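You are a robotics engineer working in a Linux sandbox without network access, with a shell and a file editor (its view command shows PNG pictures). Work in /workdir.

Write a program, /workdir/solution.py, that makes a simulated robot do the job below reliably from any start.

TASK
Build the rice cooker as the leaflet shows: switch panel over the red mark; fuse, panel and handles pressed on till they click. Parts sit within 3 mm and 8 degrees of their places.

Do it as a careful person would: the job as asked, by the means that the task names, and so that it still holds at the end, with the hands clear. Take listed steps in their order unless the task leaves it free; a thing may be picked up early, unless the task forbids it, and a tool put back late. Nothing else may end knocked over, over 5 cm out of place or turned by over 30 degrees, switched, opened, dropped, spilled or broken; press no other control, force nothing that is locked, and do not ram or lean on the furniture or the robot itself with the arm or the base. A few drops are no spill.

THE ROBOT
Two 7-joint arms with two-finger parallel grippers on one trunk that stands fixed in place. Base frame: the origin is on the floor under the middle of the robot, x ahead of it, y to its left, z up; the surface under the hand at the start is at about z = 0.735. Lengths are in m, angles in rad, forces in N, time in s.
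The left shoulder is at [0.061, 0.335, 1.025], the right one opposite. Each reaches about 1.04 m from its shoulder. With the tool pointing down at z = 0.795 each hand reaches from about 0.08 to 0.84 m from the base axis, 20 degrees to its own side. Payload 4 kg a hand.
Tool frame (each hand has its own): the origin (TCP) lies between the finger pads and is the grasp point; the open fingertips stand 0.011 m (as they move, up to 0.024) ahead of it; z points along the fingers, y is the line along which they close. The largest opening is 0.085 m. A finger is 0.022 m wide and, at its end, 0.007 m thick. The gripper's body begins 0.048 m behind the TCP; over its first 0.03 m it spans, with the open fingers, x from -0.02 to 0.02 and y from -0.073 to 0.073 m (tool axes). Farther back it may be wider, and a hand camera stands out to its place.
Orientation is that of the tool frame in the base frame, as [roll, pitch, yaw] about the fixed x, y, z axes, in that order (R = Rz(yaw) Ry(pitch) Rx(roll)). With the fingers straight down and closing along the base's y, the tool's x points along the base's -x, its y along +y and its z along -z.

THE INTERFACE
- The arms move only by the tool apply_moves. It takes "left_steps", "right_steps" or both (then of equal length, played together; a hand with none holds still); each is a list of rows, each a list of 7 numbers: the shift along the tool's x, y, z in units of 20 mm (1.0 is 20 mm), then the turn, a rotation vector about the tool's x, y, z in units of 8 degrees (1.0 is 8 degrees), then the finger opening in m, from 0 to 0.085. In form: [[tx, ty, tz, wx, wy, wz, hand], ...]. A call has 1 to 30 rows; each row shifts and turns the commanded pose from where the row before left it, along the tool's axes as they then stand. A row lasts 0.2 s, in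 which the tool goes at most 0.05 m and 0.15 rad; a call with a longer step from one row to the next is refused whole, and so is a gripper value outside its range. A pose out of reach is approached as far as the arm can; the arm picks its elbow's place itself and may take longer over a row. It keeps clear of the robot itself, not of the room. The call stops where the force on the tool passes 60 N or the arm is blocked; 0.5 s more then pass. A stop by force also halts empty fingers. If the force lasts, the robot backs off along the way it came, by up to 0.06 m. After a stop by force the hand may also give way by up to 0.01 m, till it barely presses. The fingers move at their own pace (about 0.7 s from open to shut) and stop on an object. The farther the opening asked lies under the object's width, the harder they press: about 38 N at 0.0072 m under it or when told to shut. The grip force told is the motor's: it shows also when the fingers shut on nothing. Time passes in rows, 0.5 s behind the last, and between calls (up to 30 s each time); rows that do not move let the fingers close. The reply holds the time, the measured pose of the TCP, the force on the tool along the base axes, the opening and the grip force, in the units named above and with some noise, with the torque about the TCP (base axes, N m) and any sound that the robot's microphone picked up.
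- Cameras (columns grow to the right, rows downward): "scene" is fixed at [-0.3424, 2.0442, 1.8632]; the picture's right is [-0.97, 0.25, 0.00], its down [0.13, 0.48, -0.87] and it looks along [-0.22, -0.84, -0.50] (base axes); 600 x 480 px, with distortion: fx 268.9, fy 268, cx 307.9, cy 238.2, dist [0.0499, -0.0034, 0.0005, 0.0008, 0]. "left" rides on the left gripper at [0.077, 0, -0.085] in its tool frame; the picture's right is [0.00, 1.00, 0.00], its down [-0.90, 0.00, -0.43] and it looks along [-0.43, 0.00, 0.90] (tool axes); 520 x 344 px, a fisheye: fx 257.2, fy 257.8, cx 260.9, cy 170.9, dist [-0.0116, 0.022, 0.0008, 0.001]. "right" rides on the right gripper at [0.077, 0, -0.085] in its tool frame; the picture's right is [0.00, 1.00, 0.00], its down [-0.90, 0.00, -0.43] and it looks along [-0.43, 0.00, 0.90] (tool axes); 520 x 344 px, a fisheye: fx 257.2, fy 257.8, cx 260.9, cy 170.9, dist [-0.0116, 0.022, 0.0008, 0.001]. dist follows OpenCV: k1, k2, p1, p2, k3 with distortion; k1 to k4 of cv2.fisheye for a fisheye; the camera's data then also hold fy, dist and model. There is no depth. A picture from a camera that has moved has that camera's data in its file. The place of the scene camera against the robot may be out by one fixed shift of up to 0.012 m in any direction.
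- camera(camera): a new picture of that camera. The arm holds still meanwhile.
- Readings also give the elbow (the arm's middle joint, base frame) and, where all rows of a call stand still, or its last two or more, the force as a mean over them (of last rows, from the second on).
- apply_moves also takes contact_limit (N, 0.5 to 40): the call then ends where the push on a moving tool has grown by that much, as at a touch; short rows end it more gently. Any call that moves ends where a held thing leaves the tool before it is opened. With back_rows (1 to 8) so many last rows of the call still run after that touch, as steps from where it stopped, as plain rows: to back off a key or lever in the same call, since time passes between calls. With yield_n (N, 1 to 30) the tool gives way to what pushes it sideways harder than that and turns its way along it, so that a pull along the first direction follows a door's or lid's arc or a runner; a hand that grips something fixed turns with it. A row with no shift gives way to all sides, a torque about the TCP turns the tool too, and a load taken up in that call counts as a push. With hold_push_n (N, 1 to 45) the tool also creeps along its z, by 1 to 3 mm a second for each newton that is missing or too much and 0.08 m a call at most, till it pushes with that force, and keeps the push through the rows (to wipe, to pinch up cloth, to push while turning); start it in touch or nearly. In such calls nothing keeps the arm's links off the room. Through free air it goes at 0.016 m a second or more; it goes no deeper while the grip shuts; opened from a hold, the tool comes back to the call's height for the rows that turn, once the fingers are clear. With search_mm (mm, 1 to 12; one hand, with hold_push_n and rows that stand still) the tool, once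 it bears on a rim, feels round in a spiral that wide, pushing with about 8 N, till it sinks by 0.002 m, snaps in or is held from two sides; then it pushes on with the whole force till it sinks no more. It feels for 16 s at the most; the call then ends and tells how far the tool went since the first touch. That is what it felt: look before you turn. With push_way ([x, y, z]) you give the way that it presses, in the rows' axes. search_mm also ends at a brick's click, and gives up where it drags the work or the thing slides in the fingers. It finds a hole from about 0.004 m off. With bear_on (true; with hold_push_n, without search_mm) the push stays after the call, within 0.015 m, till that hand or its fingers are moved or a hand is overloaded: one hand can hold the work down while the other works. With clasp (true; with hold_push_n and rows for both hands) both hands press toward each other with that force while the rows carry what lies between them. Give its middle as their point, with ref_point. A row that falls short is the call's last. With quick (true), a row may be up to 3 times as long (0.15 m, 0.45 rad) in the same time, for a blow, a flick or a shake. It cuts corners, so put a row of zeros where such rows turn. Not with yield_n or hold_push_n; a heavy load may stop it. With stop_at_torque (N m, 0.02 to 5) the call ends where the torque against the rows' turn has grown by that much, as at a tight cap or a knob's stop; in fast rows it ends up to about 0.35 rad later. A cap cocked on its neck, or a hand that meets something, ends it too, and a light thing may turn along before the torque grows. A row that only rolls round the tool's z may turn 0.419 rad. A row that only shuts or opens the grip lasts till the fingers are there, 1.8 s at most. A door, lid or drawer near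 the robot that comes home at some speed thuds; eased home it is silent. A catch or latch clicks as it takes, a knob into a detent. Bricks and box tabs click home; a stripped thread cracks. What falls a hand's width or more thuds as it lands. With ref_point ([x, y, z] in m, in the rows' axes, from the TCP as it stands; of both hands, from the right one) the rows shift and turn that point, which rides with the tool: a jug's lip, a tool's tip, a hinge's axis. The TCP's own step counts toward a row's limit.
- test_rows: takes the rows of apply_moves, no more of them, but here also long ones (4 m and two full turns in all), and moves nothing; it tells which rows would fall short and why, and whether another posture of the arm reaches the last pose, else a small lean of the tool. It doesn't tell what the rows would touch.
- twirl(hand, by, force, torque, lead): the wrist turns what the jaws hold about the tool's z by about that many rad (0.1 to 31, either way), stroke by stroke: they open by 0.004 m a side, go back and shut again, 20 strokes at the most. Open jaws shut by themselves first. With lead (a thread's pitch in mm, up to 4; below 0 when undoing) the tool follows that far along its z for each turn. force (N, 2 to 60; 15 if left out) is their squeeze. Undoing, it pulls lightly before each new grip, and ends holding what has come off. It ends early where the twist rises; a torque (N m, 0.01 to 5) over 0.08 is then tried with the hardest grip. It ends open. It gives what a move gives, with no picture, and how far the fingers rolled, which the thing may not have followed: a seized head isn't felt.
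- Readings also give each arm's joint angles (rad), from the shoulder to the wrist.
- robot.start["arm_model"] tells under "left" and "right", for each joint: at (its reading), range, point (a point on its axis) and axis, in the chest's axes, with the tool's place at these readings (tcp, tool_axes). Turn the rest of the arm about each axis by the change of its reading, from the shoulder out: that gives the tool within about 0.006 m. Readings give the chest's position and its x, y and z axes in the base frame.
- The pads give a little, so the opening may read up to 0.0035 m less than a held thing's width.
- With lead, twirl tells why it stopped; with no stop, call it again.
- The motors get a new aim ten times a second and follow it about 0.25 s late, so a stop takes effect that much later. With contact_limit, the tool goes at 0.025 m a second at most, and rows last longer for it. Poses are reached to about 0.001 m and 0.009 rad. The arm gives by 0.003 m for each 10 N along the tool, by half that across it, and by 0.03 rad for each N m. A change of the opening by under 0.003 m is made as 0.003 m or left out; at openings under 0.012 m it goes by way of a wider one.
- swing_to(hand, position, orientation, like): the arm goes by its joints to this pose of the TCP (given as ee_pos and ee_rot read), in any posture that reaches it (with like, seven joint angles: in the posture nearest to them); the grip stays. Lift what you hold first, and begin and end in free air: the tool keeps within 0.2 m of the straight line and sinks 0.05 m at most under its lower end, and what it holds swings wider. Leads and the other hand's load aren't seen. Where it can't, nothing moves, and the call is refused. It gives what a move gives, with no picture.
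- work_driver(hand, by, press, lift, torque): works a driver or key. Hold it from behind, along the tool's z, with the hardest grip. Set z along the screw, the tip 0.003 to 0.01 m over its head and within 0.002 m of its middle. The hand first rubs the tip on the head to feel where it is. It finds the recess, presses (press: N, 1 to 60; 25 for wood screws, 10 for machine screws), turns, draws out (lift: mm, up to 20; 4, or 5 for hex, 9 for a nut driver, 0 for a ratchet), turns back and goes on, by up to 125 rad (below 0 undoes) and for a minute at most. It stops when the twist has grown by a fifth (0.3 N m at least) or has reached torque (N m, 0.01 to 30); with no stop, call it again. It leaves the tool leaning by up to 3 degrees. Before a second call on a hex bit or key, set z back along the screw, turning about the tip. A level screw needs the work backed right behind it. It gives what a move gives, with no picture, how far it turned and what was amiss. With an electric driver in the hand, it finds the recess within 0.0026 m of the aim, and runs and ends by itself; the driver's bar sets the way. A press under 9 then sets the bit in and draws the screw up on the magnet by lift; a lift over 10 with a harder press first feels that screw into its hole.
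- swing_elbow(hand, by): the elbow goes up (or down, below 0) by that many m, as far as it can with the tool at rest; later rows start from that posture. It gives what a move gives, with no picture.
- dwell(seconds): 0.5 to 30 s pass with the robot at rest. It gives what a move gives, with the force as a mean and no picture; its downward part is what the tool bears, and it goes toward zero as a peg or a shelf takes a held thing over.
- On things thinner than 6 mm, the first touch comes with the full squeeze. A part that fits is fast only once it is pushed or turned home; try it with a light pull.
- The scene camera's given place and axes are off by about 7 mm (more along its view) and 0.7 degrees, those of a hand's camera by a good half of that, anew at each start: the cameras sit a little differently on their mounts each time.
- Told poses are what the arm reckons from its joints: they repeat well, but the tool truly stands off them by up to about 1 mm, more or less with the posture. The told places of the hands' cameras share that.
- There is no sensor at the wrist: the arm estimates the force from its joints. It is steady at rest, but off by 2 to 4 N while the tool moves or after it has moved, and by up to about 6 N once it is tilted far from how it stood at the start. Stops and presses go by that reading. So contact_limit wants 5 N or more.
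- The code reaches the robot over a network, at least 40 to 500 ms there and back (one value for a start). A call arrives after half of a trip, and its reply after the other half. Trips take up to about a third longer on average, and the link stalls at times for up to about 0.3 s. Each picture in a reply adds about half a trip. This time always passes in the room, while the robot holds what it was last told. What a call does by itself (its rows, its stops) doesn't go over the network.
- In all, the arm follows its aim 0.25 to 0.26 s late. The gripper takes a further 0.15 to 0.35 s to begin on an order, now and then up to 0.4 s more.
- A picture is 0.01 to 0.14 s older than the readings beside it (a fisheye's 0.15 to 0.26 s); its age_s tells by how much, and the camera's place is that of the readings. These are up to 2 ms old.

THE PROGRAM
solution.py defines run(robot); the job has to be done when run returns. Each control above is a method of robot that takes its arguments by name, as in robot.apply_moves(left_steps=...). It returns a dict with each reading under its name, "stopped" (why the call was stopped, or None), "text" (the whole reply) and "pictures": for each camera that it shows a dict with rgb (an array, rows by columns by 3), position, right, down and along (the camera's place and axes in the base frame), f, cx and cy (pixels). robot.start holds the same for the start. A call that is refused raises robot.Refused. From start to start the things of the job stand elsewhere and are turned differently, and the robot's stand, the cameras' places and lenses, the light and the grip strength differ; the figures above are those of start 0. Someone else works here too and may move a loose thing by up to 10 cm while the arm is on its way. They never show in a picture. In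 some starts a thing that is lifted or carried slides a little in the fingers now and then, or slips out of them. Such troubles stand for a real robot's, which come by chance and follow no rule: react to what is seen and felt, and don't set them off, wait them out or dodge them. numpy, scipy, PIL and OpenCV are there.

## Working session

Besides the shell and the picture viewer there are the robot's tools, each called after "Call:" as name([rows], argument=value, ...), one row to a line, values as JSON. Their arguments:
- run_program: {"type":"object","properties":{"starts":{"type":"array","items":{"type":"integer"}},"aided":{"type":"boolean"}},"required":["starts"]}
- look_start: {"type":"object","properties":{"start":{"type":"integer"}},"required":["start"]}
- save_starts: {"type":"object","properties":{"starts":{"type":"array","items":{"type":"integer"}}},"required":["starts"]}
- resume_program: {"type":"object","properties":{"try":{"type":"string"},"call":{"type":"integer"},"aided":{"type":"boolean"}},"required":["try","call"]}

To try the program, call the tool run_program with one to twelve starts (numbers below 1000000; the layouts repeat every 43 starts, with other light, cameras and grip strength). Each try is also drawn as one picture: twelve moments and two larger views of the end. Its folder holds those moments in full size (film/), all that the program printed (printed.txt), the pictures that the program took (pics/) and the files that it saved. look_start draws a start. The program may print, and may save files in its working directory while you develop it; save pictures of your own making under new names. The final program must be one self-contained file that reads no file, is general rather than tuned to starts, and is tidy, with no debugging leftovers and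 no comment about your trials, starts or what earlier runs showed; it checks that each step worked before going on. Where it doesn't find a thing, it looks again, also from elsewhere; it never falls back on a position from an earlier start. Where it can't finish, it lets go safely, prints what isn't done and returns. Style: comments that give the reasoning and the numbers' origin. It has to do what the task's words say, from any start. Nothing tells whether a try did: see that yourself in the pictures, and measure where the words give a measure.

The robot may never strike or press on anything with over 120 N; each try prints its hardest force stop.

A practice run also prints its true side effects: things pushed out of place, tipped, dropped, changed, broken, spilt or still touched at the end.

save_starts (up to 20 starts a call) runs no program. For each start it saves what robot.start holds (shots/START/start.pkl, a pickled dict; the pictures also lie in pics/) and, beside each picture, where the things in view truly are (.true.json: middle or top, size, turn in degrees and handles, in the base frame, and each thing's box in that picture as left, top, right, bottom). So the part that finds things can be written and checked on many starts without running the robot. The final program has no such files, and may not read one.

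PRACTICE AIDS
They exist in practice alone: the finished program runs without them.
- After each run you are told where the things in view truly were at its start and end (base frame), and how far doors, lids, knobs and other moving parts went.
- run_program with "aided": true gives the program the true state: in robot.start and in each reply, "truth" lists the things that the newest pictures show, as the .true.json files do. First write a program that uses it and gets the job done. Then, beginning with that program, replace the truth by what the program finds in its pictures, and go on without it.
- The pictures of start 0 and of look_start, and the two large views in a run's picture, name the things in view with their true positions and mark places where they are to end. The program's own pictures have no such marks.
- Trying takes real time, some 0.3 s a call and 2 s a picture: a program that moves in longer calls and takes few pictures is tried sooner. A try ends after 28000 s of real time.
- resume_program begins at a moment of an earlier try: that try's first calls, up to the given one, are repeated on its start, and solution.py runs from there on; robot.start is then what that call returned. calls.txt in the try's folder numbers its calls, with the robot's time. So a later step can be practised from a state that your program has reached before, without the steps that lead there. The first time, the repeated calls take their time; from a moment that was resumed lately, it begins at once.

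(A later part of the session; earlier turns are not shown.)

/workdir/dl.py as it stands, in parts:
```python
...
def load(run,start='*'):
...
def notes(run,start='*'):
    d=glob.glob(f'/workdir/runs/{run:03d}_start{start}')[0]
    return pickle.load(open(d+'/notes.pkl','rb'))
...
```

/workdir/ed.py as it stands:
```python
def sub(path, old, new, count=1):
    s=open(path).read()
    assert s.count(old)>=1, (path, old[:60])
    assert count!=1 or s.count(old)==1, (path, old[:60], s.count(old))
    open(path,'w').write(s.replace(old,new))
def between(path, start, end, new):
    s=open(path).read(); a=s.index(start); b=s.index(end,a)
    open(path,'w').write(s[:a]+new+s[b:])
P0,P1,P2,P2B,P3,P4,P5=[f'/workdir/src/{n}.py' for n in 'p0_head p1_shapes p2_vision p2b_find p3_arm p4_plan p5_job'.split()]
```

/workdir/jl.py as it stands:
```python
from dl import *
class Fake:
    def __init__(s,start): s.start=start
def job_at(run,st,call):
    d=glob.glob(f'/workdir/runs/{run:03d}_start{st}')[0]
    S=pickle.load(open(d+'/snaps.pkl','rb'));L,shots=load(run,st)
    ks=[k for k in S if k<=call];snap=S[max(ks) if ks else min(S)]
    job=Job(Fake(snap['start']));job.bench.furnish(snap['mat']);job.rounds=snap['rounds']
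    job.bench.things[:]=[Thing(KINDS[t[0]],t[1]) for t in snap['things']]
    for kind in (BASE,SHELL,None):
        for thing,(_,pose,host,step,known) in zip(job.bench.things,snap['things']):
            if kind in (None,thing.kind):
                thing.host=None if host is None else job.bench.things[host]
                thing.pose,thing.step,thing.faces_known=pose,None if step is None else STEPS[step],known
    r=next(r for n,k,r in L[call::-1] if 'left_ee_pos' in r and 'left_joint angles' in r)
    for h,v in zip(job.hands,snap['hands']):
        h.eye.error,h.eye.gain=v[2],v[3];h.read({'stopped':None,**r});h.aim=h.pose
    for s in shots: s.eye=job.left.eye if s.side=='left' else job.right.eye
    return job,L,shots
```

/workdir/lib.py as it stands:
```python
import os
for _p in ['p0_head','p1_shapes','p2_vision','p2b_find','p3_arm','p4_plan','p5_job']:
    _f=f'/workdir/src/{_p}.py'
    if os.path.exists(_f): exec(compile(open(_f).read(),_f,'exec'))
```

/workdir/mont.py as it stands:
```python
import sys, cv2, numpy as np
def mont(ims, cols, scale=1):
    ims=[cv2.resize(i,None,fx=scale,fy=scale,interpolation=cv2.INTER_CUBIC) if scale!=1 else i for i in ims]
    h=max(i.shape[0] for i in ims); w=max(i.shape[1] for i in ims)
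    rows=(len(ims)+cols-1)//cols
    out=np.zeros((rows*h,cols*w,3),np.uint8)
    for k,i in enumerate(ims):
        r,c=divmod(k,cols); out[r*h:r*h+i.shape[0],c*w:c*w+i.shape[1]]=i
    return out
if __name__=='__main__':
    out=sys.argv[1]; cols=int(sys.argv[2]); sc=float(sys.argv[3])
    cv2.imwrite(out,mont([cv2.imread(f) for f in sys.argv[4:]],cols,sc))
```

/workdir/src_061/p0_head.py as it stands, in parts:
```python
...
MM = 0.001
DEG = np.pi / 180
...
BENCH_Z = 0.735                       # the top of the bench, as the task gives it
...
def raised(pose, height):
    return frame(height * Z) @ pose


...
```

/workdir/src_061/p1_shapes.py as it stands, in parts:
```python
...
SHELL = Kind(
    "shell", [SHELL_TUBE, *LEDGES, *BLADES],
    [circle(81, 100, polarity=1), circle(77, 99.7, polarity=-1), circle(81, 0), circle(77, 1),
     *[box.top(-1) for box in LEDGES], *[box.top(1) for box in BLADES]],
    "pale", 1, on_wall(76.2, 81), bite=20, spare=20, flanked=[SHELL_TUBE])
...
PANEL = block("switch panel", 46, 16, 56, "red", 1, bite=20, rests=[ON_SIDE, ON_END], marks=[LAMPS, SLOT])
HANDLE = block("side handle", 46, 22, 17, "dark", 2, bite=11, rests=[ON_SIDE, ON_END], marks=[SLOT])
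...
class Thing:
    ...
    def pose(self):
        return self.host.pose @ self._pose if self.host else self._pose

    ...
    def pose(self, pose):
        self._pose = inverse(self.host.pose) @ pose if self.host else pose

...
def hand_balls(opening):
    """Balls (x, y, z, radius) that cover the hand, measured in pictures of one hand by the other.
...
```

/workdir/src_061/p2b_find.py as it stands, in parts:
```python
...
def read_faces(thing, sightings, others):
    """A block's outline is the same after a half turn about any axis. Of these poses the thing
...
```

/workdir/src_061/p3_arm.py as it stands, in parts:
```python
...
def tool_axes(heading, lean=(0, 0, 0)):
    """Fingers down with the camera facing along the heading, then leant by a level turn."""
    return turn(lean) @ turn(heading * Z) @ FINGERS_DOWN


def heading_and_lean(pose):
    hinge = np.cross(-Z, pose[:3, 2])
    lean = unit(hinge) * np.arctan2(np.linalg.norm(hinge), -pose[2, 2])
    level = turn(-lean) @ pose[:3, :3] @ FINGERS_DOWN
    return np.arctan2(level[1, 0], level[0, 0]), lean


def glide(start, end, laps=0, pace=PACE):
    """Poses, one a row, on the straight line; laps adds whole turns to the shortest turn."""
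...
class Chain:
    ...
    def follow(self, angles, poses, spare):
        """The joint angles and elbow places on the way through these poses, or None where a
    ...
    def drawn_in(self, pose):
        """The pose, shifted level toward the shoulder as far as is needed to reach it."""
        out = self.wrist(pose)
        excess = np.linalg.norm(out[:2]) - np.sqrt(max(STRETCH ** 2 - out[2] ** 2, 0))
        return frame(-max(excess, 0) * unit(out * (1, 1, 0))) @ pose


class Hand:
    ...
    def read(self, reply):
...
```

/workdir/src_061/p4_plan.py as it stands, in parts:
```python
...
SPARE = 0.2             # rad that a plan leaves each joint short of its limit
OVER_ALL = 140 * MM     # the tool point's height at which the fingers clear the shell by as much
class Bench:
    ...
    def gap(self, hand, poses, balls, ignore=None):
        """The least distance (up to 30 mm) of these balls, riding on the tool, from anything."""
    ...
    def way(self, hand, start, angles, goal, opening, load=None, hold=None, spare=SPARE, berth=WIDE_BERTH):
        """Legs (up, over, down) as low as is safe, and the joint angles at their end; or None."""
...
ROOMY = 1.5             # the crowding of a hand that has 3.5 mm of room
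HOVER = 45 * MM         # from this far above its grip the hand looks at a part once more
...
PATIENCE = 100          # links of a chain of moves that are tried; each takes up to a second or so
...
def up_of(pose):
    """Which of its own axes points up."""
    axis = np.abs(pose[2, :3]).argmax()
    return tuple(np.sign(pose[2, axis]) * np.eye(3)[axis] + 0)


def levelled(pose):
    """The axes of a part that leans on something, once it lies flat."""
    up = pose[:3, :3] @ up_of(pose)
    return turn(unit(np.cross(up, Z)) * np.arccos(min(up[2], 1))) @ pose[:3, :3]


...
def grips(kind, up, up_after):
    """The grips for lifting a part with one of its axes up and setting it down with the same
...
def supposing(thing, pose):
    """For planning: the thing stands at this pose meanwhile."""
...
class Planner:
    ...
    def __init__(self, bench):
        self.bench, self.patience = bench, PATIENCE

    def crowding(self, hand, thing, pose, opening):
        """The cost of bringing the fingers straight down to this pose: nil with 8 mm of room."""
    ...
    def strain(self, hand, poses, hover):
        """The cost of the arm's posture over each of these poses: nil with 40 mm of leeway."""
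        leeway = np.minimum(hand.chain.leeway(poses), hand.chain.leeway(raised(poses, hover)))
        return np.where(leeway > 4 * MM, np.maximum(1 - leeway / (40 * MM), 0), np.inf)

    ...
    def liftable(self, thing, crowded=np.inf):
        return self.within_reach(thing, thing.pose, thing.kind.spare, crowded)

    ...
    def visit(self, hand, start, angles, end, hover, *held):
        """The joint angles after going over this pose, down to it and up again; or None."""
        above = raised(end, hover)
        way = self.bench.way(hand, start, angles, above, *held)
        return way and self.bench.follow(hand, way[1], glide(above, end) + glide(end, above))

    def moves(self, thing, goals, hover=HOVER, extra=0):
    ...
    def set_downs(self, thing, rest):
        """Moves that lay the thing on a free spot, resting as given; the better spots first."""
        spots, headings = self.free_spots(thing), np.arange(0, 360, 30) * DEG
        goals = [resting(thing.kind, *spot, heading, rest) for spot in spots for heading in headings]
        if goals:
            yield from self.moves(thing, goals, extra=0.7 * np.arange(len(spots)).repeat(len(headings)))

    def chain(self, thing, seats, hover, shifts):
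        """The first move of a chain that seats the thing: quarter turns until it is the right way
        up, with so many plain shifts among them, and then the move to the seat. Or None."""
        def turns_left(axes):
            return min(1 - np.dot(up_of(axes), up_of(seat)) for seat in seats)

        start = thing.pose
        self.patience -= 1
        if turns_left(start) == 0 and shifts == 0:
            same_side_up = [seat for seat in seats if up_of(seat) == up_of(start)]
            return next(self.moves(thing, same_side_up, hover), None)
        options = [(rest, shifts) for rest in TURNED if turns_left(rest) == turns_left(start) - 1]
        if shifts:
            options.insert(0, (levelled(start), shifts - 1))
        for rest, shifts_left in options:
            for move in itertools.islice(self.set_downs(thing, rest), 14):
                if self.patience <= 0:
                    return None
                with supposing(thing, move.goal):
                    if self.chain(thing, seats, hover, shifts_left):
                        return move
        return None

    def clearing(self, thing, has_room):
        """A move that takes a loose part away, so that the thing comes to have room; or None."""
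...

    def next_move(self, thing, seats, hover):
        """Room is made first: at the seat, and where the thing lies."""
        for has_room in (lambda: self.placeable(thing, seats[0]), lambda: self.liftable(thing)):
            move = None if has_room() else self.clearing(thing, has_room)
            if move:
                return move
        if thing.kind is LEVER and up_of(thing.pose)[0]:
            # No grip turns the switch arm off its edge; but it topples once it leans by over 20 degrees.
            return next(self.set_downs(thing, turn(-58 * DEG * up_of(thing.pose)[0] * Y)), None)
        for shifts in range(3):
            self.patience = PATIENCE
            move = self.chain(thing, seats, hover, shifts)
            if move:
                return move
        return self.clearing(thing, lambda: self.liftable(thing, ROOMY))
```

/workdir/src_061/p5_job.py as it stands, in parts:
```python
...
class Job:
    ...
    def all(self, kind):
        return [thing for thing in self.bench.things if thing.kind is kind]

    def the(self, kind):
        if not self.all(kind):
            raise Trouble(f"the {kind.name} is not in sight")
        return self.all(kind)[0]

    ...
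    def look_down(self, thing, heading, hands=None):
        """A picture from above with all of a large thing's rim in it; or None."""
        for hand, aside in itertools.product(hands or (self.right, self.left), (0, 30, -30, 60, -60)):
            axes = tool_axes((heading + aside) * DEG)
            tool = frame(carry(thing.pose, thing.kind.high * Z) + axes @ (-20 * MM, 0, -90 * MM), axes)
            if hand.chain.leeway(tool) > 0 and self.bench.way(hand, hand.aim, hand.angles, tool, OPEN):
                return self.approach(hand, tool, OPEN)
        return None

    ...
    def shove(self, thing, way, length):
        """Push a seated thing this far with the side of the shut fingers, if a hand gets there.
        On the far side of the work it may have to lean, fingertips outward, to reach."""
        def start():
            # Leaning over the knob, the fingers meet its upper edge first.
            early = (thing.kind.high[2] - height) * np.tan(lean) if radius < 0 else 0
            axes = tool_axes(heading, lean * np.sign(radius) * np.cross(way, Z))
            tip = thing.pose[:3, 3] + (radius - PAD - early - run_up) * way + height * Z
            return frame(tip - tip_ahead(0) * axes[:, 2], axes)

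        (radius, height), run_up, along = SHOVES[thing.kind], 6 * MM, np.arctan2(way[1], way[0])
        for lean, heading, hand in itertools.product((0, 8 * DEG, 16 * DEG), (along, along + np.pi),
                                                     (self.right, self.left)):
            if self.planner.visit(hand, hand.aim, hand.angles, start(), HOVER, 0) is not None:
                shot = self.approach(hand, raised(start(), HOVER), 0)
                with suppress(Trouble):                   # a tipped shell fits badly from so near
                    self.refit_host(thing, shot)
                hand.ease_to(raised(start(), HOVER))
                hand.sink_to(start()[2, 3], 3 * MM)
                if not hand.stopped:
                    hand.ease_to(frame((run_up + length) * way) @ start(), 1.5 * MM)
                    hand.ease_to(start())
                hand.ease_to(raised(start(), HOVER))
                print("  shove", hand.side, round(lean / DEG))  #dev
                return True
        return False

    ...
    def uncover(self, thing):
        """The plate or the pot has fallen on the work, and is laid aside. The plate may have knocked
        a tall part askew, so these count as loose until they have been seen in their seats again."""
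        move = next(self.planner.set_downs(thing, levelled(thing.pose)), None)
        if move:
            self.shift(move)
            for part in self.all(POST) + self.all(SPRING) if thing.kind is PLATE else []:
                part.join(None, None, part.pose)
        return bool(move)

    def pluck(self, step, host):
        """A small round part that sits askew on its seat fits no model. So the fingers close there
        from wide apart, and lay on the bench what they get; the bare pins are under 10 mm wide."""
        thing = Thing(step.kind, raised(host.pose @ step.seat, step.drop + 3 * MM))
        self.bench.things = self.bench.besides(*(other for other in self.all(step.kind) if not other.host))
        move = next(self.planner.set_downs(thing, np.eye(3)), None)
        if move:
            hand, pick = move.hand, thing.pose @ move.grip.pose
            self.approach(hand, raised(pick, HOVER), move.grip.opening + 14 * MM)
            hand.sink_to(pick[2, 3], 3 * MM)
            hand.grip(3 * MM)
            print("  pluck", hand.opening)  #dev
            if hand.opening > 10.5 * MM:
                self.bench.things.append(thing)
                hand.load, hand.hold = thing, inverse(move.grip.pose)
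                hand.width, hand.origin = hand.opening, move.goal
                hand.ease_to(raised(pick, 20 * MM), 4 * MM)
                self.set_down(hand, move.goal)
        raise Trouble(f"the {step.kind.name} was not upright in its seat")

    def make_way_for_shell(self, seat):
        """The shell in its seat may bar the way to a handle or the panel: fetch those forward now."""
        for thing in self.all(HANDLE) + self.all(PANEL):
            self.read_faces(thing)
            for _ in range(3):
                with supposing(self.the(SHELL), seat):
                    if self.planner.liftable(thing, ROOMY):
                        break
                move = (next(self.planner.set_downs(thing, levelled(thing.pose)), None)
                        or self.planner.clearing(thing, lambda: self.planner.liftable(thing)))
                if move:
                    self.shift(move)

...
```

```bash
cd /workdir && grep -n "SEAT\| down \|looking again\|push clear" runs/064_start39/dev.txt | cut -c1-170; echo; grep -n "SEAT\| down \|looking again\|push clear" runs/064_start42/dev.txt | cut -c1-170 | head -32; grep -n "lid SEAT" -A16 runs/064_start42/dev.txt | cut -c1-170;  grep -n "centre" runs/064_start42/dev.txt; cat dl.py
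```

```text
8:[30] t=84 ceramic post SEAT right w15 [ 516. -313.  746.] h90 l0 -> [ 699. -212.  743.] h91 l0
17:[55] t=120 ceramic post SEAT right w15 [ 484. -164.  746.] h90 l0 -> [ 635. -178.  743.] h91 l0
26:[80] t=154 ceramic post SEAT right w15 [428. -65. 746.] h90 l0 -> [ 636. -250.  743.] h91 l0
40:[112] t=204 thermal fuse down left w26 [ 539. -203.  741.] h-177 l55 -> [410. -10. 735.] h180 l35
52:[145] t=262 thermal fuse SEAT right w12 [410. -11. 743.] h89 l0 -> [ 680. -251.  743.] h91 l0
62:[172] t=311 switch arm SEAT right w9 [ 452. -216.  739.] h37 l7 -> [ 657. -213.  743.] h1 l7
71:[197] t=357 sensor spring SEAT right w16 [ 524. -130.  741.] h-0 l0 -> [ 657. -214.  751.] h1 l0
80:[222] t=403 heating plate SEAT left w52 [505. 104. 744.] h-95 l21 -> [ 657. -214.  755.] h-44 l21
83:the heating plate has slipped out of the fingers; looking again
105:[284] t=547 heating plate SEAT right w52 [506. 107. 744.] h88 l0 -> [ 657. -213.  755.] h136 l0
119:[317] t=624 pot sensor SEAT right w25 [ 804. -260.  743.] h30 l14 -> [ 657. -213.  768.] h31 l14
159:[395] t=750 switch panel down right w56 [ 687. -343.  743.] h113 l0 -> [384. -21. 743.] h113 l0
166:[420] t=785 shell SEAT right w5 [760.  31. 785.] h75 l14 -> [ 657. -214.  751.] h77 l14
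185:[459] t=841 side handle down right w22 [ 805. -322.  743.] h-172 l7 -> [550. -10. 735.] h-172 l7
197:[489] t=887 side handle SEAT right w46 [551. -10. 743.] h99 l0 -> [ 660. -308.  821.] h92 l0
215:no grip could bring the side handle to its seat; looking again
228:no grip could bring the side handle to its seat; looking again
241:no grip could bring the side handle to its seat; looking again
254:no grip could bring the side handle to its seat; looking again
267:no grip could bring the side handle to its seat; looking again
280:no grip could bring the side handle to its seat; looking again
293:no grip could bring the side handle to its seat; looking again
306:no grip could bring the side handle to its seat; looking again
319:no grip could bring the side handle to its seat; looking again
332:no grip could bring the side handle to its seat; looking again

8:[31] t=83 ceramic post SEAT right w15 [ 567. -220.  746.] h75 l14 -> [ 756. -105.  743.] h60 l14
17:[55] t=117 ceramic post SEAT right w15 [514.   2. 746.] h75 l0 -> [694. -69. 743.] h75 l0
26:[79] t=151 ceramic post SEAT right w15 [616. 237. 746.] h60 l21 -> [ 694. -141.  743.] h60 l21
40:[111] t=202 thermal fuse down right w26 [ 854. -155.  741.] h-7 l28 -> [554.  -0. 741.] h-37 l28
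52:[142] t=255 thermal fuse down right w26 [560.  -4. 741.] h141 l35 -> [560.  -5. 735.] h150 l55
64:[172] t=303 thermal fuse SEAT right w12 [561.  -6. 743.] h-119 l0 -> [ 737. -143.  743.] h-90 l0
74:[199] t=347 switch arm SEAT right w9 [470.  -0. 739.] h51 l0 -> [ 715. -106.  743.] h0 l0
83:[223] t=388 sensor spring SEAT right w16 [832. -90. 741.] h30 l21 -> [ 715. -105.  751.] h45 l21
92:[249] t=433 heating plate SEAT right w52 [624. 130. 744.] h75 l7 -> [ 715. -105.  755.] h75 l7
106:[280] t=482 pot sensor SEAT right w25 [ 844. -243.  743.] h-165 l21 -> [ 715. -105.  768.] h-180 l21
138:[344] t=593 switch panel down right w46 [ 757. -241.  743.] h137 l21 -> [481. -24. 743.] h137 l21
145:[369] t=631 side handle down right w46 [ 587. -104.  743.] h131 l0 -> [ 520. -125.  735.] h131 l0
152:[392] t=663 shell SEAT left w5 [808. 134. 785.] h-75 l14 -> [ 715. -105.  751.] h-74 l14
176:[439] t=734 side handle SEAT right w46 [ 521. -125.  743.] h131 l0 -> [ 715. -200.  821.] h90 l0
196:[482] t=798 side handle SEAT left w46 [660.  20. 743.] h-76 l21 -> [714. -10. 821.] h-90 l21
238:[547] t=907 switch panel down right w46 [461.  -5. 743.] h137 l35 -> [460.  -5. 735.] h120 l55
252:[577] t=953 switch panel SEAT right w46 [460.  -4. 763.] h-59 l7 -> [ 624. -105.  759.] h-0 l7
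283:[649] t=1062 inner pot SEAT right w8 [ 744. -364.  780.] h-90 l15 -> [ 716. -106.  786.] h-90 l15
311:[712] t=1160 lid SEAT right w30 [ 443. -382.  756.] h-90 l7 -> [ 715. -105.  856.] h-150 l7
322:the lid cannot be seen from above; looking again
325:the lid cannot be seen from above; looking again
328:the lid cannot be seen from above; looking again
331:the lid cannot be seen from above; looking again
334:the lid cannot be seen from above; looking again
339:the lid cannot be seen from above; looking again
345:the lid is not in sight; looking again
349:the lid cannot be seen from above; looking again
352:the lid cannot be seen from above; looking again
355:the lid cannot be seen from above; looking again
311:[712] t=1160 lid SEAT right w30 [ 443. -382.  756.] h-90 l7 -> [ 715. -105.  856.] h-150 l7
312-  check  (0)
313-  [717] host shell 0.87/393 d[-0.4 -0.3  0. ] r[0.  0.  0.1] | t-e [0.6 0.3 0. ] tilt 0
314-  check  (1)
315-  [723] loose lid 0.97/128 d[-0.3 -0.6  0. ] r[0. 0. 0.] | t-e [0.2 0.1 0. ] tilt 0
316-  [728] load lid 0.97/107 d[-0.4 -0.   1.2] r[-0.2 -0.1 -0. ] | t-e [ 1.1  0.5 -1.2] tilt 0
317-  [732] load lid 0.89/107 d[-0.2 -0.   0.3] r[-0.   0.6 -0. ] | t-e [ 0.8  0.5 -1.2] tilt 0
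318-  [732] host shell 0.93/40 d[ 0.3 -0.1  0. ] r[0.  0.  0.1] | t-e [0.3 0.4 0. ] tilt 0
319-  lower 0.2 False
320-  [740] host shell 0.88/144 d[-0.2  0.4  0. ] r[ 0.  0. -0.] | t-e [0.6 0.  0. ] tilt 0
321-  [740] seat lid 0.98/145 d[1.4 0.7 0. ] r[0. 0. 0.] | t-e [0.6 0.3 0. ] tilt 0
322-the lid cannot be seen from above; looking again
323-  [761] still shell 0.67/1049 d[-0.3  0.7  0. ] r[ 0.   0.  -0.1] | t-e [ 0.9 -0.7  0. ] tilt 0
324-   still lid [  0.74 602.  ]
325-the lid cannot be seen from above; looking again
326-  [785] still shell 0.71/1426 d[ 0.3 -0.   0. ] r[0. 0. 0.] | t-e [ 0.6 -0.6  0. ] tilt 0
327-   still lid [  0.73 611.  ]
170:  centre shell [ 1.8 -0.6] [ 1.5 -0. ] [ 1.6 -0.3]
195:  centre shell [ 1.  -1.6] [ 0.9 -0.6] [ 1.  -1.1]
214:  centre shell [-0.1 -0.8] [-0.1  0.1] [-0.1 -0.4]
272:  centre shell [1.1 0.2] [0.9 0.8] [1.  0.5]
282:  centre shell [ 0.5 -0.2] [0.3 0.8] [0.4 0.3]
300:  centre inner pot [1.8 1.7] [1.9 0.4] [1.8 1.1]
310:  centre inner pot [0.2 1. ] [ 0.3 -0.1] [0.3 0.4]
from lib import *
import pickle,glob,time
from mont import mont
np.set_printoptions(precision=4,suppress=True,linewidth=200)
def load(run,start='*'):
    d=glob.glob(f'/workdir/runs/{run:03d}_start{start}')[0]
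    L=pickle.load(open(d+'/log.pkl','rb'))
    eyes={'left':Eye(),'right':Eye()};shots=[];last=None
    for i,(n,k,r) in enumerate(L):
        if 'left_opening' in r: last=r
        for h in('left','right'):
            if h in r.get('pictures',{}):
                s=Shot(r['pictures'][h],eyes[h],raised(frame(last[h+'_ee_pos'],Rotation.from_euler('xyz',last[h+'_ee_rot']).as_matrix()),-SAG),last[h+'_opening']);s.side=h;s.truth=r.get('truth');s.call=i;shots.append(s)
    return L,shots
NAMES={'rice cooker base':BASE,'ceramic post':POST,'switch arm':LEVER,'sensor spring':SPRING,'heating plate':PLATE,'pot sensor':SENSOR,'rice cooker shell':SHELL,'inner pot':POT,'rice cooker lid':LID,'thermal fuse':FUSE,'switch panel':PANEL,'side handle':HANDLE}
def truths(shots):
    out=[]
    for s in shots:
        for t in s.truth or []:
            if t['name'] in NAMES and not any(o['name']==t['name'] and np.linalg.norm(np.subtract(o['centre'],t['centre']))<.01 for o in out): out.append(t)
    return out
def draw(shot,things,scale=2,others=None,col=(0,255,0)):
    im=cv2.resize(shot.rgb[...,::-1],None,fx=scale,fy=scale,interpolation=cv2.INTER_CUBIC)
    for t in things:
        e=shot.edges_of(t,[o for o in (others or things) if o is not t])
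        if len(e):
            for p in shot.project(carry(t.pose,e[:,:3])):
                cv2.circle(im,tuple(np.round(((p+.5)*scale-.5)*16).astype(int)),10,col,-1,cv2.LINE_AA,4)
    return im

SURVEYS=[(9,2)]+[(10,s) for s in (0,3,4,5,14,15,17,18)]
def from_truth(t):
    k=NAMES[t['name']];yaw=t['yaw']*DEG;c=np.array(t['centre'])
    if k is HANDLE: yaw+=np.pi/2
    rest=turn(np.pi/2*X) if t['tilt']>45 else np.eye(3)
    ax=turn(yaw*Z)@rest
    return Thing(k,frame(c-ax@((k.low+k.high)/2),ax))
def on_bench(t):
    t.pose[2,3]+=BENCH_Z-carry(t.pose,t.kind.skin)[:,2].min();return t
def err(th,T):
    t=min((t for t in T if t.kind is th.kind),key=lambda t:np.linalg.norm(t.middle-th.middle))
    a=min(apart(t.pose@s,th.pose)[1] for s in th.kind.alike)/DEG
    return (th.middle-t.middle)/MM,a
def old(run,eyes):
    log,_=pickle.load(open(f'/workdir/runs/{run:03d}_start0/log.pkl','rb'));out=[]
    for name,cam,pic,rd,tr in log:
        s=Shot(pic,eyes[cam],rd[cam+'_opening']);s.name=name;s.side=cam;s.truth=tr;out.append(s)
    return out
def crop(shot,things,centre,half=70,scale=4,others=None,gamma=1,dots=True):
    c=shot.project(np.array(centre)); x0,y0=int(c[0])-half,int(c[1])-half
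    M=np.array([[scale,0,-scale*x0+(scale-1)/2],[0,scale,-scale*y0+(scale-1)/2]],float)
    im=cv2.warpAffine((255*(shot.rgb[...,::-1]/255)**gamma).astype(np.uint8),M,(2*half*scale,)*2,flags=cv2.INTER_CUBIC)
    for t in things if dots else []:
        e=shot.edges_of(t,[o for o in (others or things) if o is not t])
        if len(e):
            for p in shot.project(carry(t.pose,e[:,:3])):
                cv2.circle(im,tuple(np.round((M@[*p,1])*16).astype(int)),14,(0,255,0),-1,cv2.LINE_AA,4)
    return im
KINDS={k.name:k for k in COUNTS}
def notes(run,start='*'):
    d=glob.glob(f'/workdir/runs/{run:03d}_start{start}')[0]
    return pickle.load(open(d+'/notes.pkl','rb'))
def shot_at(shots,call): return next(s for s in shots if s.call==call)
def tr(s,name): return [(t['centre'],t['yaw'],t['tilt'],t['foot_top_z']) for t in s.truth if name in t['name']]
```

```bash
cd /workdir && cat lib.py | head -20; sed -n 197,216p runs/064_start39/dev.txt | cut -c1-150; cat > t117.py <<'E'
from jl import *
job,L,shots=job_at(64,39,560)
P=job.planner;B=job.bench
h=[t for t in job.all(HANDLE) if not t.host][0]
print(np.round(h.middle/MM),h.pose[:3,:3],job.the(SHELL).pose[:3,3], B.mat[:3,3])
print('liftable',P.liftable(h),P.liftable(h,ROOMY))
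for g in grips(HANDLE,up_of(h.pose),up_of(h.pose)):
    for hand in job.hands:
        pick=h.pose@g.pose
        s=P.strain(hand,pick,HOVER)
        if s<np.inf:
            c=P.crowding(hand,h,pick,g.opening)
            if c<np.inf:
                hd,ln=heading_and_lean(pick)
                v=P.visit(hand,hand.aim,hand.angles,pick,HOVER,g.opening)
                w=B.way(hand,hand.aim,hand.angles,raised(pick,HOVER),g.opening)
                print(hand.side,round(g.width/MM),round(hd/DEG),np.round(ln/DEG),'strain',np.round(s,2),'crowd',round(c,2),'visit',v is not None,'way',w is not None)
E
python t117.py
```

```text
import os
for _p in ['p0_head','p1_shapes','p2_vision','p2b_find','p3_arm','p4_plan','p5_job']:
    _f=f'/workdir/src/{_p}.py'
    if os.path.exists(_f): exec(compile(open(_f).read(),_f,'exec'))
[489] t=887 side handle SEAT right w46 [551. -10. 743.] h99 l0 -> [ 660. -308.  821.] h92 l0
  check  (1)
  [495] host shell 0.83/127 d[0.2 0.7 0. ] r[ 0.   0.  -0.1] | t-e [ 0.2 -1.1  0. ] tilt 0
  check  (2)
  [502] loose handle 0.99/84 d[-0.   0.4  0. ] r[ 0.   0.  -0.7] | t-e [-0.1 -0.7  0.5] tilt 0
  [507] load handle 0.77/84 d[ 0.  0. -0.] r[-0.   0.   0.1] | t-e [ 0.7 -0.7 -0.5] tilt 0
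  [512] load handle 0.77/84 d[-0.  -0.1  0. ] r[-0.  -0.   0.1] | t-e [1.2 0.2 0. ] tilt 0
  [512] host shell 0.92/98 d[ 0.1 -0.8  0. ] r[ 0.  0. -0.] | t-e [ 0.1 -0.3  0. ] tilt 0
  lower 1.6 False
    [516] apply_moves  {'heard': 'snap'}
  push 14 True
  check  (0)
  [525] host shell 0.63/260 d[-0.4  0.2  0. ] r[0.  0.  0.4] | t-e [ 0.5 -1.5  0. ] tilt 0
  [525] host plate 0.98/180 d[-0.1  0.2  0. ] r[0.  0.  0.1] | t-e [ 0.5 -0.9 -0.2] tilt 0
  check  (1)
  [530] host shell 0.68/275 d[ 0.  -1.7  0. ] r[0.  0.  0.1] | t-e [0.5 0.2 0. ] tilt 0
  [530] host plate 0.99/184 d[ 0.1 -0.4  0. ] r[ 0.  0. -0.] | t-e [ 0.3 -0.5 -0.2] tilt 0
  centre shell [-0.5  0.1] [-0.4  1.3] [-0.4  0.7]
no grip could bring the side handle to its seat; looking again
   still inner pot [  0.81 745.  ]
[ 785. -176.  743.] [[ 0.9749 -0.2228  0.    ]
 [ 0.2228  0.9749  0.    ]
 [ 0.      0.      1.    ]] [ 0.6571 -0.214   0.751 ] [ 0.67  -0.21   0.735]
liftable True True
right 22 13 [ 2. -7.  0.] strain 0.58 crowd 0.0 visit False way False
right 22 13 [ 2. -7.  0.] strain 0.7 crowd 0.14 visit False way False
right 22 13 [ 2. -7.  0.] strain 0.46 crowd 0.86 visit False way False
```

```bash
cd /workdir && cat > t118.py <<'E'
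from jl import *
job,L,shots=job_at(64,39,560)
P=job.planner;B=job.bench
h=[t for t in job.all(HANDLE) if not t.host][0]
hand=job.right
print(np.round(hand.aim[:3,3]/MM),hand.angles)
for g in grips(HANDLE,up_of(h.pose),up_of(h.pose)):
        pick=h.pose@g.pose
        s=P.strain(hand,pick,HOVER)
        if s<np.inf and P.crowding(hand,h,pick,g.opening)<np.inf:
            goal=raised(pick,HOVER);balls=hand_balls(g.opening)
            print('goal',np.round(goal[:3,3]/MM),'gap',B.gap(hand,[goal],balls))
            for laps in (0,1,-1): print(' follow',B.follow(hand,hand.angles,[hand.chain.drawn_in(p) for p in glide(hand.aim,goal,laps)]))
            for level in np.arange(BENCH_Z+OVER_ALL,BENCH_Z+.36,.03):
                last=hand.chain.drawn_in(raised(goal,level-goal[2,3]))
                first=raised(hand.aim,max(level-hand.aim[2,3],0))
                print('  ',round(level,3),np.round(last[:3,3]/MM),'over',round(B.gap(hand,[first]+glide(first,last,0,.012),balls)/MM,1),'down',round(B.gap(hand,[last]+glide(last,goal,0,.012),balls)/MM,1))
E
python t118.py
```

```text
[ 658. -233.  941.] [ 0.052  0.806 -0.244  1.     0.178  1.353  1.312]
goal [ 783. -176.  811.] gap 0.025696124166443127
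 follow None
 follow None
 follow None
   0.875 [ 783. -176.  875.] over 14.3 down 25.7
   0.905 [ 781. -177.  905.] over 30.0 down 25.7
   0.935 [ 773. -179.  935.] over 30.0 down 25.7
   0.965 [ 763. -181.  965.] over 30.0 down 25.0
   0.995 [ 751. -183.  995.] over 30.0 down 24.0
   1.025 [ 738. -186. 1025.] over 30.0 down 23.1
   1.055 [ 724. -189. 1055.] over 30.0 down 22.4
   1.085 [ 707. -193. 1085.] over 30.0 down 21.7
goal [ 788. -175.  811.] gap 0.03
 follow None
 follow None
 follow None
   0.875 [ 788. -175.  875.] over 16.2 down 30.0
   0.905 [ 781. -177.  905.] over 30.0 down 30.0
   0.935 [ 773. -179.  935.] over 30.0 down 29.9
   0.965 [ 763. -181.  965.] over 30.0 down 29.1
   0.995 [ 751. -183.  995.] over 30.0 down 28.2
   1.025 [ 738. -186. 1025.] over 30.0 down 27.5
   1.055 [ 724. -189. 1055.] over 30.0 down 26.8
   1.085 [ 707. -193. 1085.] over 30.0 down 26.1
goal [ 778. -177.  811.] gap 0.021417750927803663
 follow None
 follow None
 follow None
   0.875 [ 778. -177.  875.] over 13.2 down 21.4
   0.905 [ 778. -177.  905.] over 30.0 down 21.4
   0.935 [ 773. -179.  935.] over 30.0 down 21.4
   0.965 [ 763. -181.  965.] over 30.0 down 20.8
   0.995 [ 751. -183.  995.] over 30.0 down 19.8
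   1.025 [ 738. -186. 1025.] over 30.0 down 18.9
   1.055 [ 724. -189. 1055.] over 30.0 down 18.1
   1.085 [ 707. -193. 1085.] over 30.0 down 17.3
```

```bash
cd /workdir && cat > t119.py <<'E'
from jl import *
job,L,shots=job_at(64,39,560)
P=job.planner;B=job.bench
h=[t for t in job.all(HANDLE) if not t.host][0]
hand=job.right
print(hand.chain.limits.T)
for g in grips(HANDLE,up_of(h.pose),up_of(h.pose)):
  for hand in job.hands:
        pick=h.pose@g.pose
        s=P.strain(hand,pick,HOVER); c=P.crowding(hand,h,pick,g.opening)
        hd,ln=heading_and_lean(pick)
        if s<np.inf:
            goal=raised(pick,HOVER)
            r=[hand.chain.follow(hand.angles,[hand.chain.drawn_in(p) for p in glide(hand.aim,goal,laps)],-1) for laps in (0,)]
            print(hand.side,round(g.width/MM),round(hd/DEG),np.round(ln/DEG),np.round(s,2),round(c,2),'gap',round(B.gap(hand,[pick],hand_balls(g.opening),h)/MM,1),[x and np.round(x[0],2) for x in r])
E
python t119.py
```

```text
[[-3.0543 -2.1991 -3.0543  0.0349 -3.0543 -2.042  -3.0543]
 [ 3.0543  2.1991  3.0543  2.5307  3.0543  2.042   3.0543]]
right 22 13 [ 2. -7.  0.] 0.58 0.0 gap 6.9 [array([ 0.09,  1.25, -0.53,  0.54,  0.52,  1.3 ,  3.  ])]
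right 22 13 [  3. -14.   0.] 0.0 inf gap -2.7 [array([ 0.02,  1.13, -0.56,  0.86,  0.59,  1.02,  2.89])]
right 22 13 [  5. -20.   0.] 0.0 inf gap -15.0 [array([-0.03,  1.06, -0.55,  1.09,  0.67,  0.77,  2.77])]
right 22 13 [  6. -27.   0.] 0.83 inf gap -26.9 [array([-0.04,  0.99, -0.48,  1.28,  0.77,  0.53,  2.62])]
right 22 -167 [ 2. -7.  0.] 0.58 inf gap -16.5 [array([ 0.22,  1.2 ,  0.05,  0.56, -0.05,  1.26,  0.03])]
right 22 -167 [  3. -14.   0.] 0.0 inf gap -8.2 [array([ 0.23,  1.07,  0.06,  0.88, -0.07,  0.95,  0.05])]
right 22 -167 [  5. -20.   0.] 0.0 inf gap -15.0 [array([ 0.23,  0.98,  0.07,  1.11, -0.1 ,  0.69,  0.08])]
right 22 -167 [  6. -27.   0.] 0.83 inf gap -26.9 [array([ 0.23,  0.93,  0.06,  1.3 , -0.13,  0.43,  0.12])]
right 22 13 [ 2. -7.  0.] 0.7 0.14 gap 6.6 [array([ 0.1 ,  1.27, -0.53,  0.49,  0.52,  1.33,  3.02])]
right 22 13 [  3. -14.   0.] 0.0 inf gap -0.2 [array([ 0.02,  1.15, -0.55,  0.83,  0.59,  1.04,  2.9 ])]
right 22 13 [  5. -20.   0.] 0.0 inf gap -10.3 [array([-0.02,  1.07, -0.55,  1.07,  0.66,  0.79,  2.78])]
right 22 13 [  6. -27.   0.] 0.78 inf gap -22.0 [array([-0.03,  1.  , -0.49,  1.26,  0.76,  0.54,  2.64])]
right 22 -167 [ 2. -7.  0.] 0.7 inf gap -16.2 [array([ 0.22,  1.22,  0.04,  0.5 , -0.05,  1.29,  0.03])]
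right 22 -167 [  3. -14.   0.] 0.0 inf gap -13.0 [array([ 0.23,  1.08,  0.06,  0.84, -0.07,  0.97,  0.05])]
right 22 -167 [  5. -20.   0.] 0.0 inf gap -10.3 [array([ 0.23,  0.99,  0.07,  1.08, -0.1 ,  0.7 ,  0.08])]
right 22 -167 [  6. -27.   0.] 0.78 inf gap -22.0 [array([ 0.23,  0.94,  0.06,  1.28, -0.13,  0.44,  0.12])]
right 22 13 [ 2. -7.  0.] 0.46 0.86 gap 5.0 [array([ 0.08,  1.23, -0.54,  0.59,  0.53,  1.28,  2.99])]
right 22 13 [  3. -14.   0.] 0.0 inf gap -7.7 [array([ 0.01,  1.12, -0.56,  0.89,  0.6 ,  1.01,  2.88])]
right 22 13 [  5. -20.   0.] 0.0 inf gap -20.0 [array([-0.03,  1.05, -0.55,  1.12,  0.67,  0.76,  2.76])]
right 22 13 [  6. -27.   0.] 0.88 inf gap -31.9 [array([-0.04,  0.98, -0.48,  1.31,  0.78,  0.52,  2.61])]
right 22 -167 [ 2. -7.  0.] 0.46 inf gap -15.1 [array([ 0.22,  1.18,  0.05,  0.61, -0.05,  1.24,  0.04])]
right 22 -167 [  3. -14.   0.] 0.0 inf gap -7.7 [array([ 0.23,  1.05,  0.06,  0.91, -0.07,  0.94,  0.06])]
right 22 -167 [  5. -20.   0.] 0.0 inf gap -20.0 [array([ 0.24,  0.97,  0.07,  1.13, -0.1 ,  0.67,  0.08])]
right 22 -167 [  6. -27.   0.] 0.88 inf gap -31.9 [array([ 0.23,  0.92,  0.06,  1.32, -0.14,  0.42,  0.13])]
```

```bash
cd /workdir && nproc; free -g | head -2; cat > t120.py <<'E'
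# which things were moved by someone, and when
import glob,pickle,re,numpy as np,collections
C=collections.Counter()
for f in sorted(glob.glob('runs/0[4-6][0-9]_start*/dev.txt')):
    L=open(f).read().split('\n'); last='-'; shell=False
    for l in L:
        m=re.match(r'\[\d+\] t=\d+ (.*) (SEAT|down)',l)
        if m: last=m[1]; 
        if m and m[1]=='side handle' and m[2]=='SEAT': shell=True
        m=re.match(r'the (.*) is not where it was|the fingers (?:did not close on|met something over) the (.*);',l)
        if m: C[(m[1] or m[2]+'*', 'same' if (m[1] or m[2])==last else 'other:'+last)]+=1
for k,v in sorted(C.items()): print(v,k)
print(len(glob.glob('runs/0[4-6][0-9]_start*/dev.txt')))
E
python t120.py; ls runs/*/snaps.pkl | wc -l
```

```text
2
               total        used        free      shared  buff/cache   available
Mem:               3           0           2           0           0           3
1 ('base', 'other:ceramic post')
20 ('ceramic post', 'same')
1 ('ceramic post*', 'same')
1 ('heating plate', 'same')
2 ('heating plate*', 'same')
1 ('inner pot', 'other:thermal fuse')
1 ('pot sensor', 'other:sensor spring')
2 ('pot sensor', 'same')
2 ('sensor spring', 'same')
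3 ('sensor spring*', 'same')
3 ('shell', 'other:ceramic post')
1 ('shell', 'other:switch arm')
1 ('shell', 'other:switch panel')
1 ('shell', 'other:thermal fuse')
1 ('side handle', 'other:pot sensor')
1 ('side handle', 'other:thermal fuse')
2 ('side handle', 'same')
1 ('side handle*', 'same')
1 ('switch arm', 'other:thermal fuse')
5 ('switch arm', 'same')
2 ('switch arm*', 'same')
1 ('switch panel', 'other:heating plate')
1 ('switch panel', 'other:pot sensor')
6 ('switch panel', 'same')
6 ('thermal fuse', 'same')
6 ('thermal fuse*', 'same')
146
296
```

```bash
cd /workdir && cat > t121.py <<'E'
# truth moves of things that no hand had touched yet
import glob,pickle,re,numpy as np,collections,sys,json
NM=['rice cooker base','ceramic post','switch arm','sensor spring','heating plate','pot sensor','rice cooker shell','inner pot','rice cooker lid','thermal fuse','switch panel','side handle']
seen=set()
for d in sorted(glob.glob('runs/0[4-6][0-9]_start*'),reverse=True):
    st=d.split('start')[1]
    if st in seen or not glob.glob(d+'/notes.pkl'): continue
    txt=open(d+'/dev.txt').read()
    if not txt.lstrip().startswith('still'): continue
    seen.add(st)
    L=pickle.load(open(d+'/log.pkl','rb'))
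    known=collections.defaultdict(list); near=[]; tcps=[]; out=None
    for i,(n,k,r) in enumerate(L):
        for h in('left','right'):
            if h+'_ee_pos' in r and r[h+'_ee_pos'][2]<0.87: tcps.append(r[h+'_ee_pos'][:2])
        if n in('camera','start'):
            for t in r.get('truth') or []:
                if t['name'] in NM:
                    c=np.array(t['centre']); K=known[t['name']]
                    cnt={'ceramic post':3,'side handle':2}.get(t['name'],1)
                    ds=[np.linalg.norm(c-x) for x in K]
                    if len(K)<cnt and (not ds or min(ds)>.012): K.append(c)
                    elif min(ds)>.025 and c[2]<.79:
                        j=int(np.argmin(ds)); T=np.array(tcps or [[9,9]])
                        low=[r2 for _,_,r2 in L[:i] if 'right_ee_pos' in r2]
                        touched=any(np.linalg.norm(np.array(r2[h+'_ee_pos'])-x)<(.1 if t['name'] in('inner pot','rice cooker shell') else .06) and r2[h+'_grip_force']>5 for r2 in low for h in('left','right') for x in K)
                        if not touched and not out: out=(i,round(r.get('time_s',0)),t['name'],np.round(K[j][:2],2),np.round(c[:2],2),round(ds[j]*1000))
                        K[j]=c
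                    else: K[int(np.argmin(ds))]=c
        if out: break
    if out: print(st,*out,flush=True)
print(len(seen))
E
timeout 500 python t121.py > v/moved.txt; sort -k3 -n v/moved.txt | awk '{printf "%s; ", $0} END {print ""}' | sed 's/  */ /g' | cut -c1-4500
```

```text
127; 263 217 0 sensor spring [ 0.72 -0.02] [ 0.72 -0.07] 54; 268 116 0 thermal fuse [ 0.76 -0.27] [ 0.77 -0.22] 57; 269 117 0 thermal fuse [ 0.74 -0.1 ] [ 0.73 -0.07] 31; 274 115 0 thermal fuse [ 0.75 -0.25] [ 0.72 -0.18] 73; 279 292 0 side handle [ 0.57 -0.16] [ 0.57 -0.1 ] 64; 282 27 0 ceramic post [0.53 0.03] [0.58 0.02] 49; 283 127 0 thermal fuse [ 0.73 -0.1 ] [ 0.74 -0.03] 77; 287 249 0 sensor spring [0.55 0.06] [0.64 0.06] 94; 288 25 0 inner pot [ 0.69 -0.38] [ 0.68 -0.32] 62; 292 76 0 rice cooker shell [0.69 0.15] [0.6 0.18] 98; 311 109 0 inner pot [ 0.68 -0.39] [ 0.66 -0.33] 62; 313 417 0 side handle [0.55 0. ] [ 0.5 -0.04] 64; 320 29 0 ceramic post [ 0.39 -0.2 ] [ 0.41 -0.26] 60; 328 30 0 ceramic post [ 0.5 -0.15] [ 0.44 -0.18] 65; 329 36 0 ceramic post [0.52 0.02] [ 0.45 -0.01] 77; 334 142 0 side handle [ 0.52 -0.05] [0.56 0.02] 82; 347 28 0 ceramic post [ 0.45 -0.1 ] [ 0.39 -0.15] 80; 349 44 0 ceramic post [ 0.57 -0.23] [ 0.56 -0.28] 59; 353 188 0 switch arm [ 0.44 -0.15] [ 0.39 -0.18] 58; 354 45 0 ceramic post [ 0.74 -0.11] [ 0.75 -0.05] 68; 362 285 0 heating plate [0.31 0.06] [0.26 0.11] 76; 363 109 0 sensor spring [ 0.57 -0.15] [ 0.63 -0.2 ] 76; 366 31 0 rice cooker shell [0.68 0.14] [0.66 0.09] 52; 378 236 0 heating plate [0.36 0.1 ] [0.44 0.04] 97; 390 32 0 rice cooker shell [0.68 0.16] [0.61 0.22] 98; 391 55 0 ceramic post [ 0.6 -0.01] [ 0.7 -0. ] 96; 393 32 0 rice cooker shell [0.68 0.16] [0.64 0.19] 51; 395 114 0 switch panel [ 0.77 -0.22] [ 0.78 -0.19] 30; 396 120 0 switch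 arm [ 0.44 -0.15] [ 0.41 -0.23] 86; 399 48 0 ceramic post [ 0.44 -0.2 ] [ 0.37 -0.21] 77; 414 265 0 pot sensor [ 0.52 -0.3 ] [ 0.48 -0.27] 55; 416 122 0 thermal fuse [ 0.74 -0.01] [ 0.73 -0.08] 61; 
```

```bash
cd /workdir && echo "runs without left gauge: $(grep -L 'gauge left' runs/0[56][0-9]_start*/dev.txt | wc -l) of $(ls runs/0[56][0-9]_start*/dev.txt | wc -l)"; grep -h "gauge" runs/05[678]_start*/dev.txt runs/06[24]_start*/dev.txt | awk '{printf "%s%s ", substr($2,1,1), $3}'; cat > e45.py <<'E'
from ed import *
sub(P5, '''        """A picture from above with all of a large thing's rim in it; or None."""
        for hand, aside in itertools.product(hands or (self.right, self.left), (0, 30, -30, 60, -60)):
            axes = tool_axes((heading + aside) * DEG)
''', '''        """A picture from above with all of a large thing's rim in it; or None. High over the far
        side of the bench, the hand has to lean to get there."""
        for lean, hand, aside in itertools.product((0, 8, 16), hands or (self.right, self.left),
                                                   (0, 30, -30, 60, -60)):
            axes = tool_axes((heading + aside) * DEG, -lean * DEG * Y)
''')
sub(P5, '''            axes = tool_axes(heading, lean * np.sign(radius) * np.cross(way, Z))
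''', '''            axes = tool_axes(heading, lean * np.sign(radius) * np.cross(way, Z) + slant * way)
''')
sub(P5, '''        for lean, heading, hand in itertools.product((0, 8 * DEG, 16 * DEG), (along, along + np.pi),
                                                     (self.right, self.left)):
''', '''        slants, leans = np.radians((0, 8, -8, 16, -16)), np.radians((0, 8, 16))   # across and along the way
        for slant, lean, heading, hand in itertools.product(slants, leans, (along, along + np.pi),
                                                            (self.right, self.left)):
''')
sub(P5, '''round(lean / DEG))  #dev
                return True''', '''round(lean / DEG), round(slant / DEG))  #dev
                return True''')
sub(P5, '''        for thing in self.all(HANDLE) + self.all(PANEL):
            self.read_faces(thing)
            for _ in range(3):
                with supposing(self.the(SHELL), seat):
                    if self.planner.liftable(thing, ROOMY):
                        break
                move = (next(self.planner.set_downs(thing, levelled(thing.pose)), None)
                        or self.planner.clearing(thing, lambda: self.planner.liftable(thing)))
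''', '''        planner = self.planner
        for thing in self.all(HANDLE) + self.all(PANEL):
            self.read_faces(thing)
            for _ in range(3):
                with supposing(self.the(SHELL), seat):
                    if planner.liftable(thing, ROOMY) and planner.laying_aside(thing):
                        break
                move = planner.laying_aside(thing) or planner.clearing(thing, lambda: planner.liftable(thing))
''')
sub(P5, '''        move = next(self.planner.set_downs(thing, levelled(thing.pose)), None)
''', '''        move = self.planner.laying_aside(thing)
''')
sub(P5, '''        move = next(self.planner.set_downs(thing, np.eye(3)), None)
''', '''        move = self.planner.laying_aside(thing)
''')
sub(P4, '''    def chain(self, thing, seats, hover, shifts):
''', '''    def laying_aside(self, thing):
        """The best move that lays the thing on a free spot with the same side up; or None."""
        return next(self.set_downs(thing, levelled(thing.pose)), None)

    def chain(self, thing, seats, hover, shifts):
''')
sub(P4, '''        self.bench, self.patience = bench, PATIENCE
''', '''        self.bench, self.patience, self.spare = bench, PATIENCE, SPARE
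''')
sub(P4, '''        way = self.bench.way(hand, start, angles, above, *held)
        return way and self.bench.follow(hand, way[1], glide(above, end) + glide(end, above))
''', '''        way = self.bench.way(hand, start, angles, above, *held, spare=self.spare)
        return way and self.bench.follow(hand, way[1], glide(above, end) + glide(end, above), self.spare)
''')
sub(P4, '''    def next_move(self, thing, seats, hover):
        """Room is made first''', '''    def next_move(self, thing, seats, hover):
        """Only where nothing else is left does a plan go right up to the joints' limits."""
        move = self.first_move(thing, seats, hover)
        self.spare = 0
        move = move or self.first_move(thing, seats, hover)
        self.spare = SPARE
        return move

    def first_move(self, thing, seats, hover):
        """Room is made first''')
E
python e45.py; awk 'length>108 && !/#dev/' src/p*.py
```

```text
runs without left gauge: 59 of 108
r0.3 l-0.5 r0.8 r0.0 l0.1 r0.7 l-0.1 r0.3 r0.4 l-0.4 r0.6 l0.2 r1.7 l0.5 r0.6 l-0.1 r0.6 l0.5 r0.5 l0.4 r-0.0 l0.6 r0.6 r0.3 l0.9 r0.4 l-0.3 r-0.1 l-0.2 r0.4 l0.2 r-0.1 l0.1 r0.4 l-0.3 r1.1 r0.6 l0.4 r0.6 l-0.2 r0.1 l0.1 r-0.8 r0.5 l0.1 r0.6 l0.5 r0.8 l0.2 r0.2 l-0.4 r0.3 r0.5 r0.6 l0.1 r-0.6 l0.2 r-1.7 r0.3 l0.2 r0.2 r0.6 l0.6 r0.6 r-0.1 l-0.9 r0.6 l0.2 r0.4 r0.4 l-0.1 r0.2 l0.8 r0.1 l0.3 r-0.1 l0.5 r-0.2 l0.3 r0.7 l-0.2 r0.9 l0.0 r-0.4 r-0.1 r-0.1                 move = planner.laying_aside(thing) or planner.clearing(thing, lambda: planner.liftable(thing))
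```

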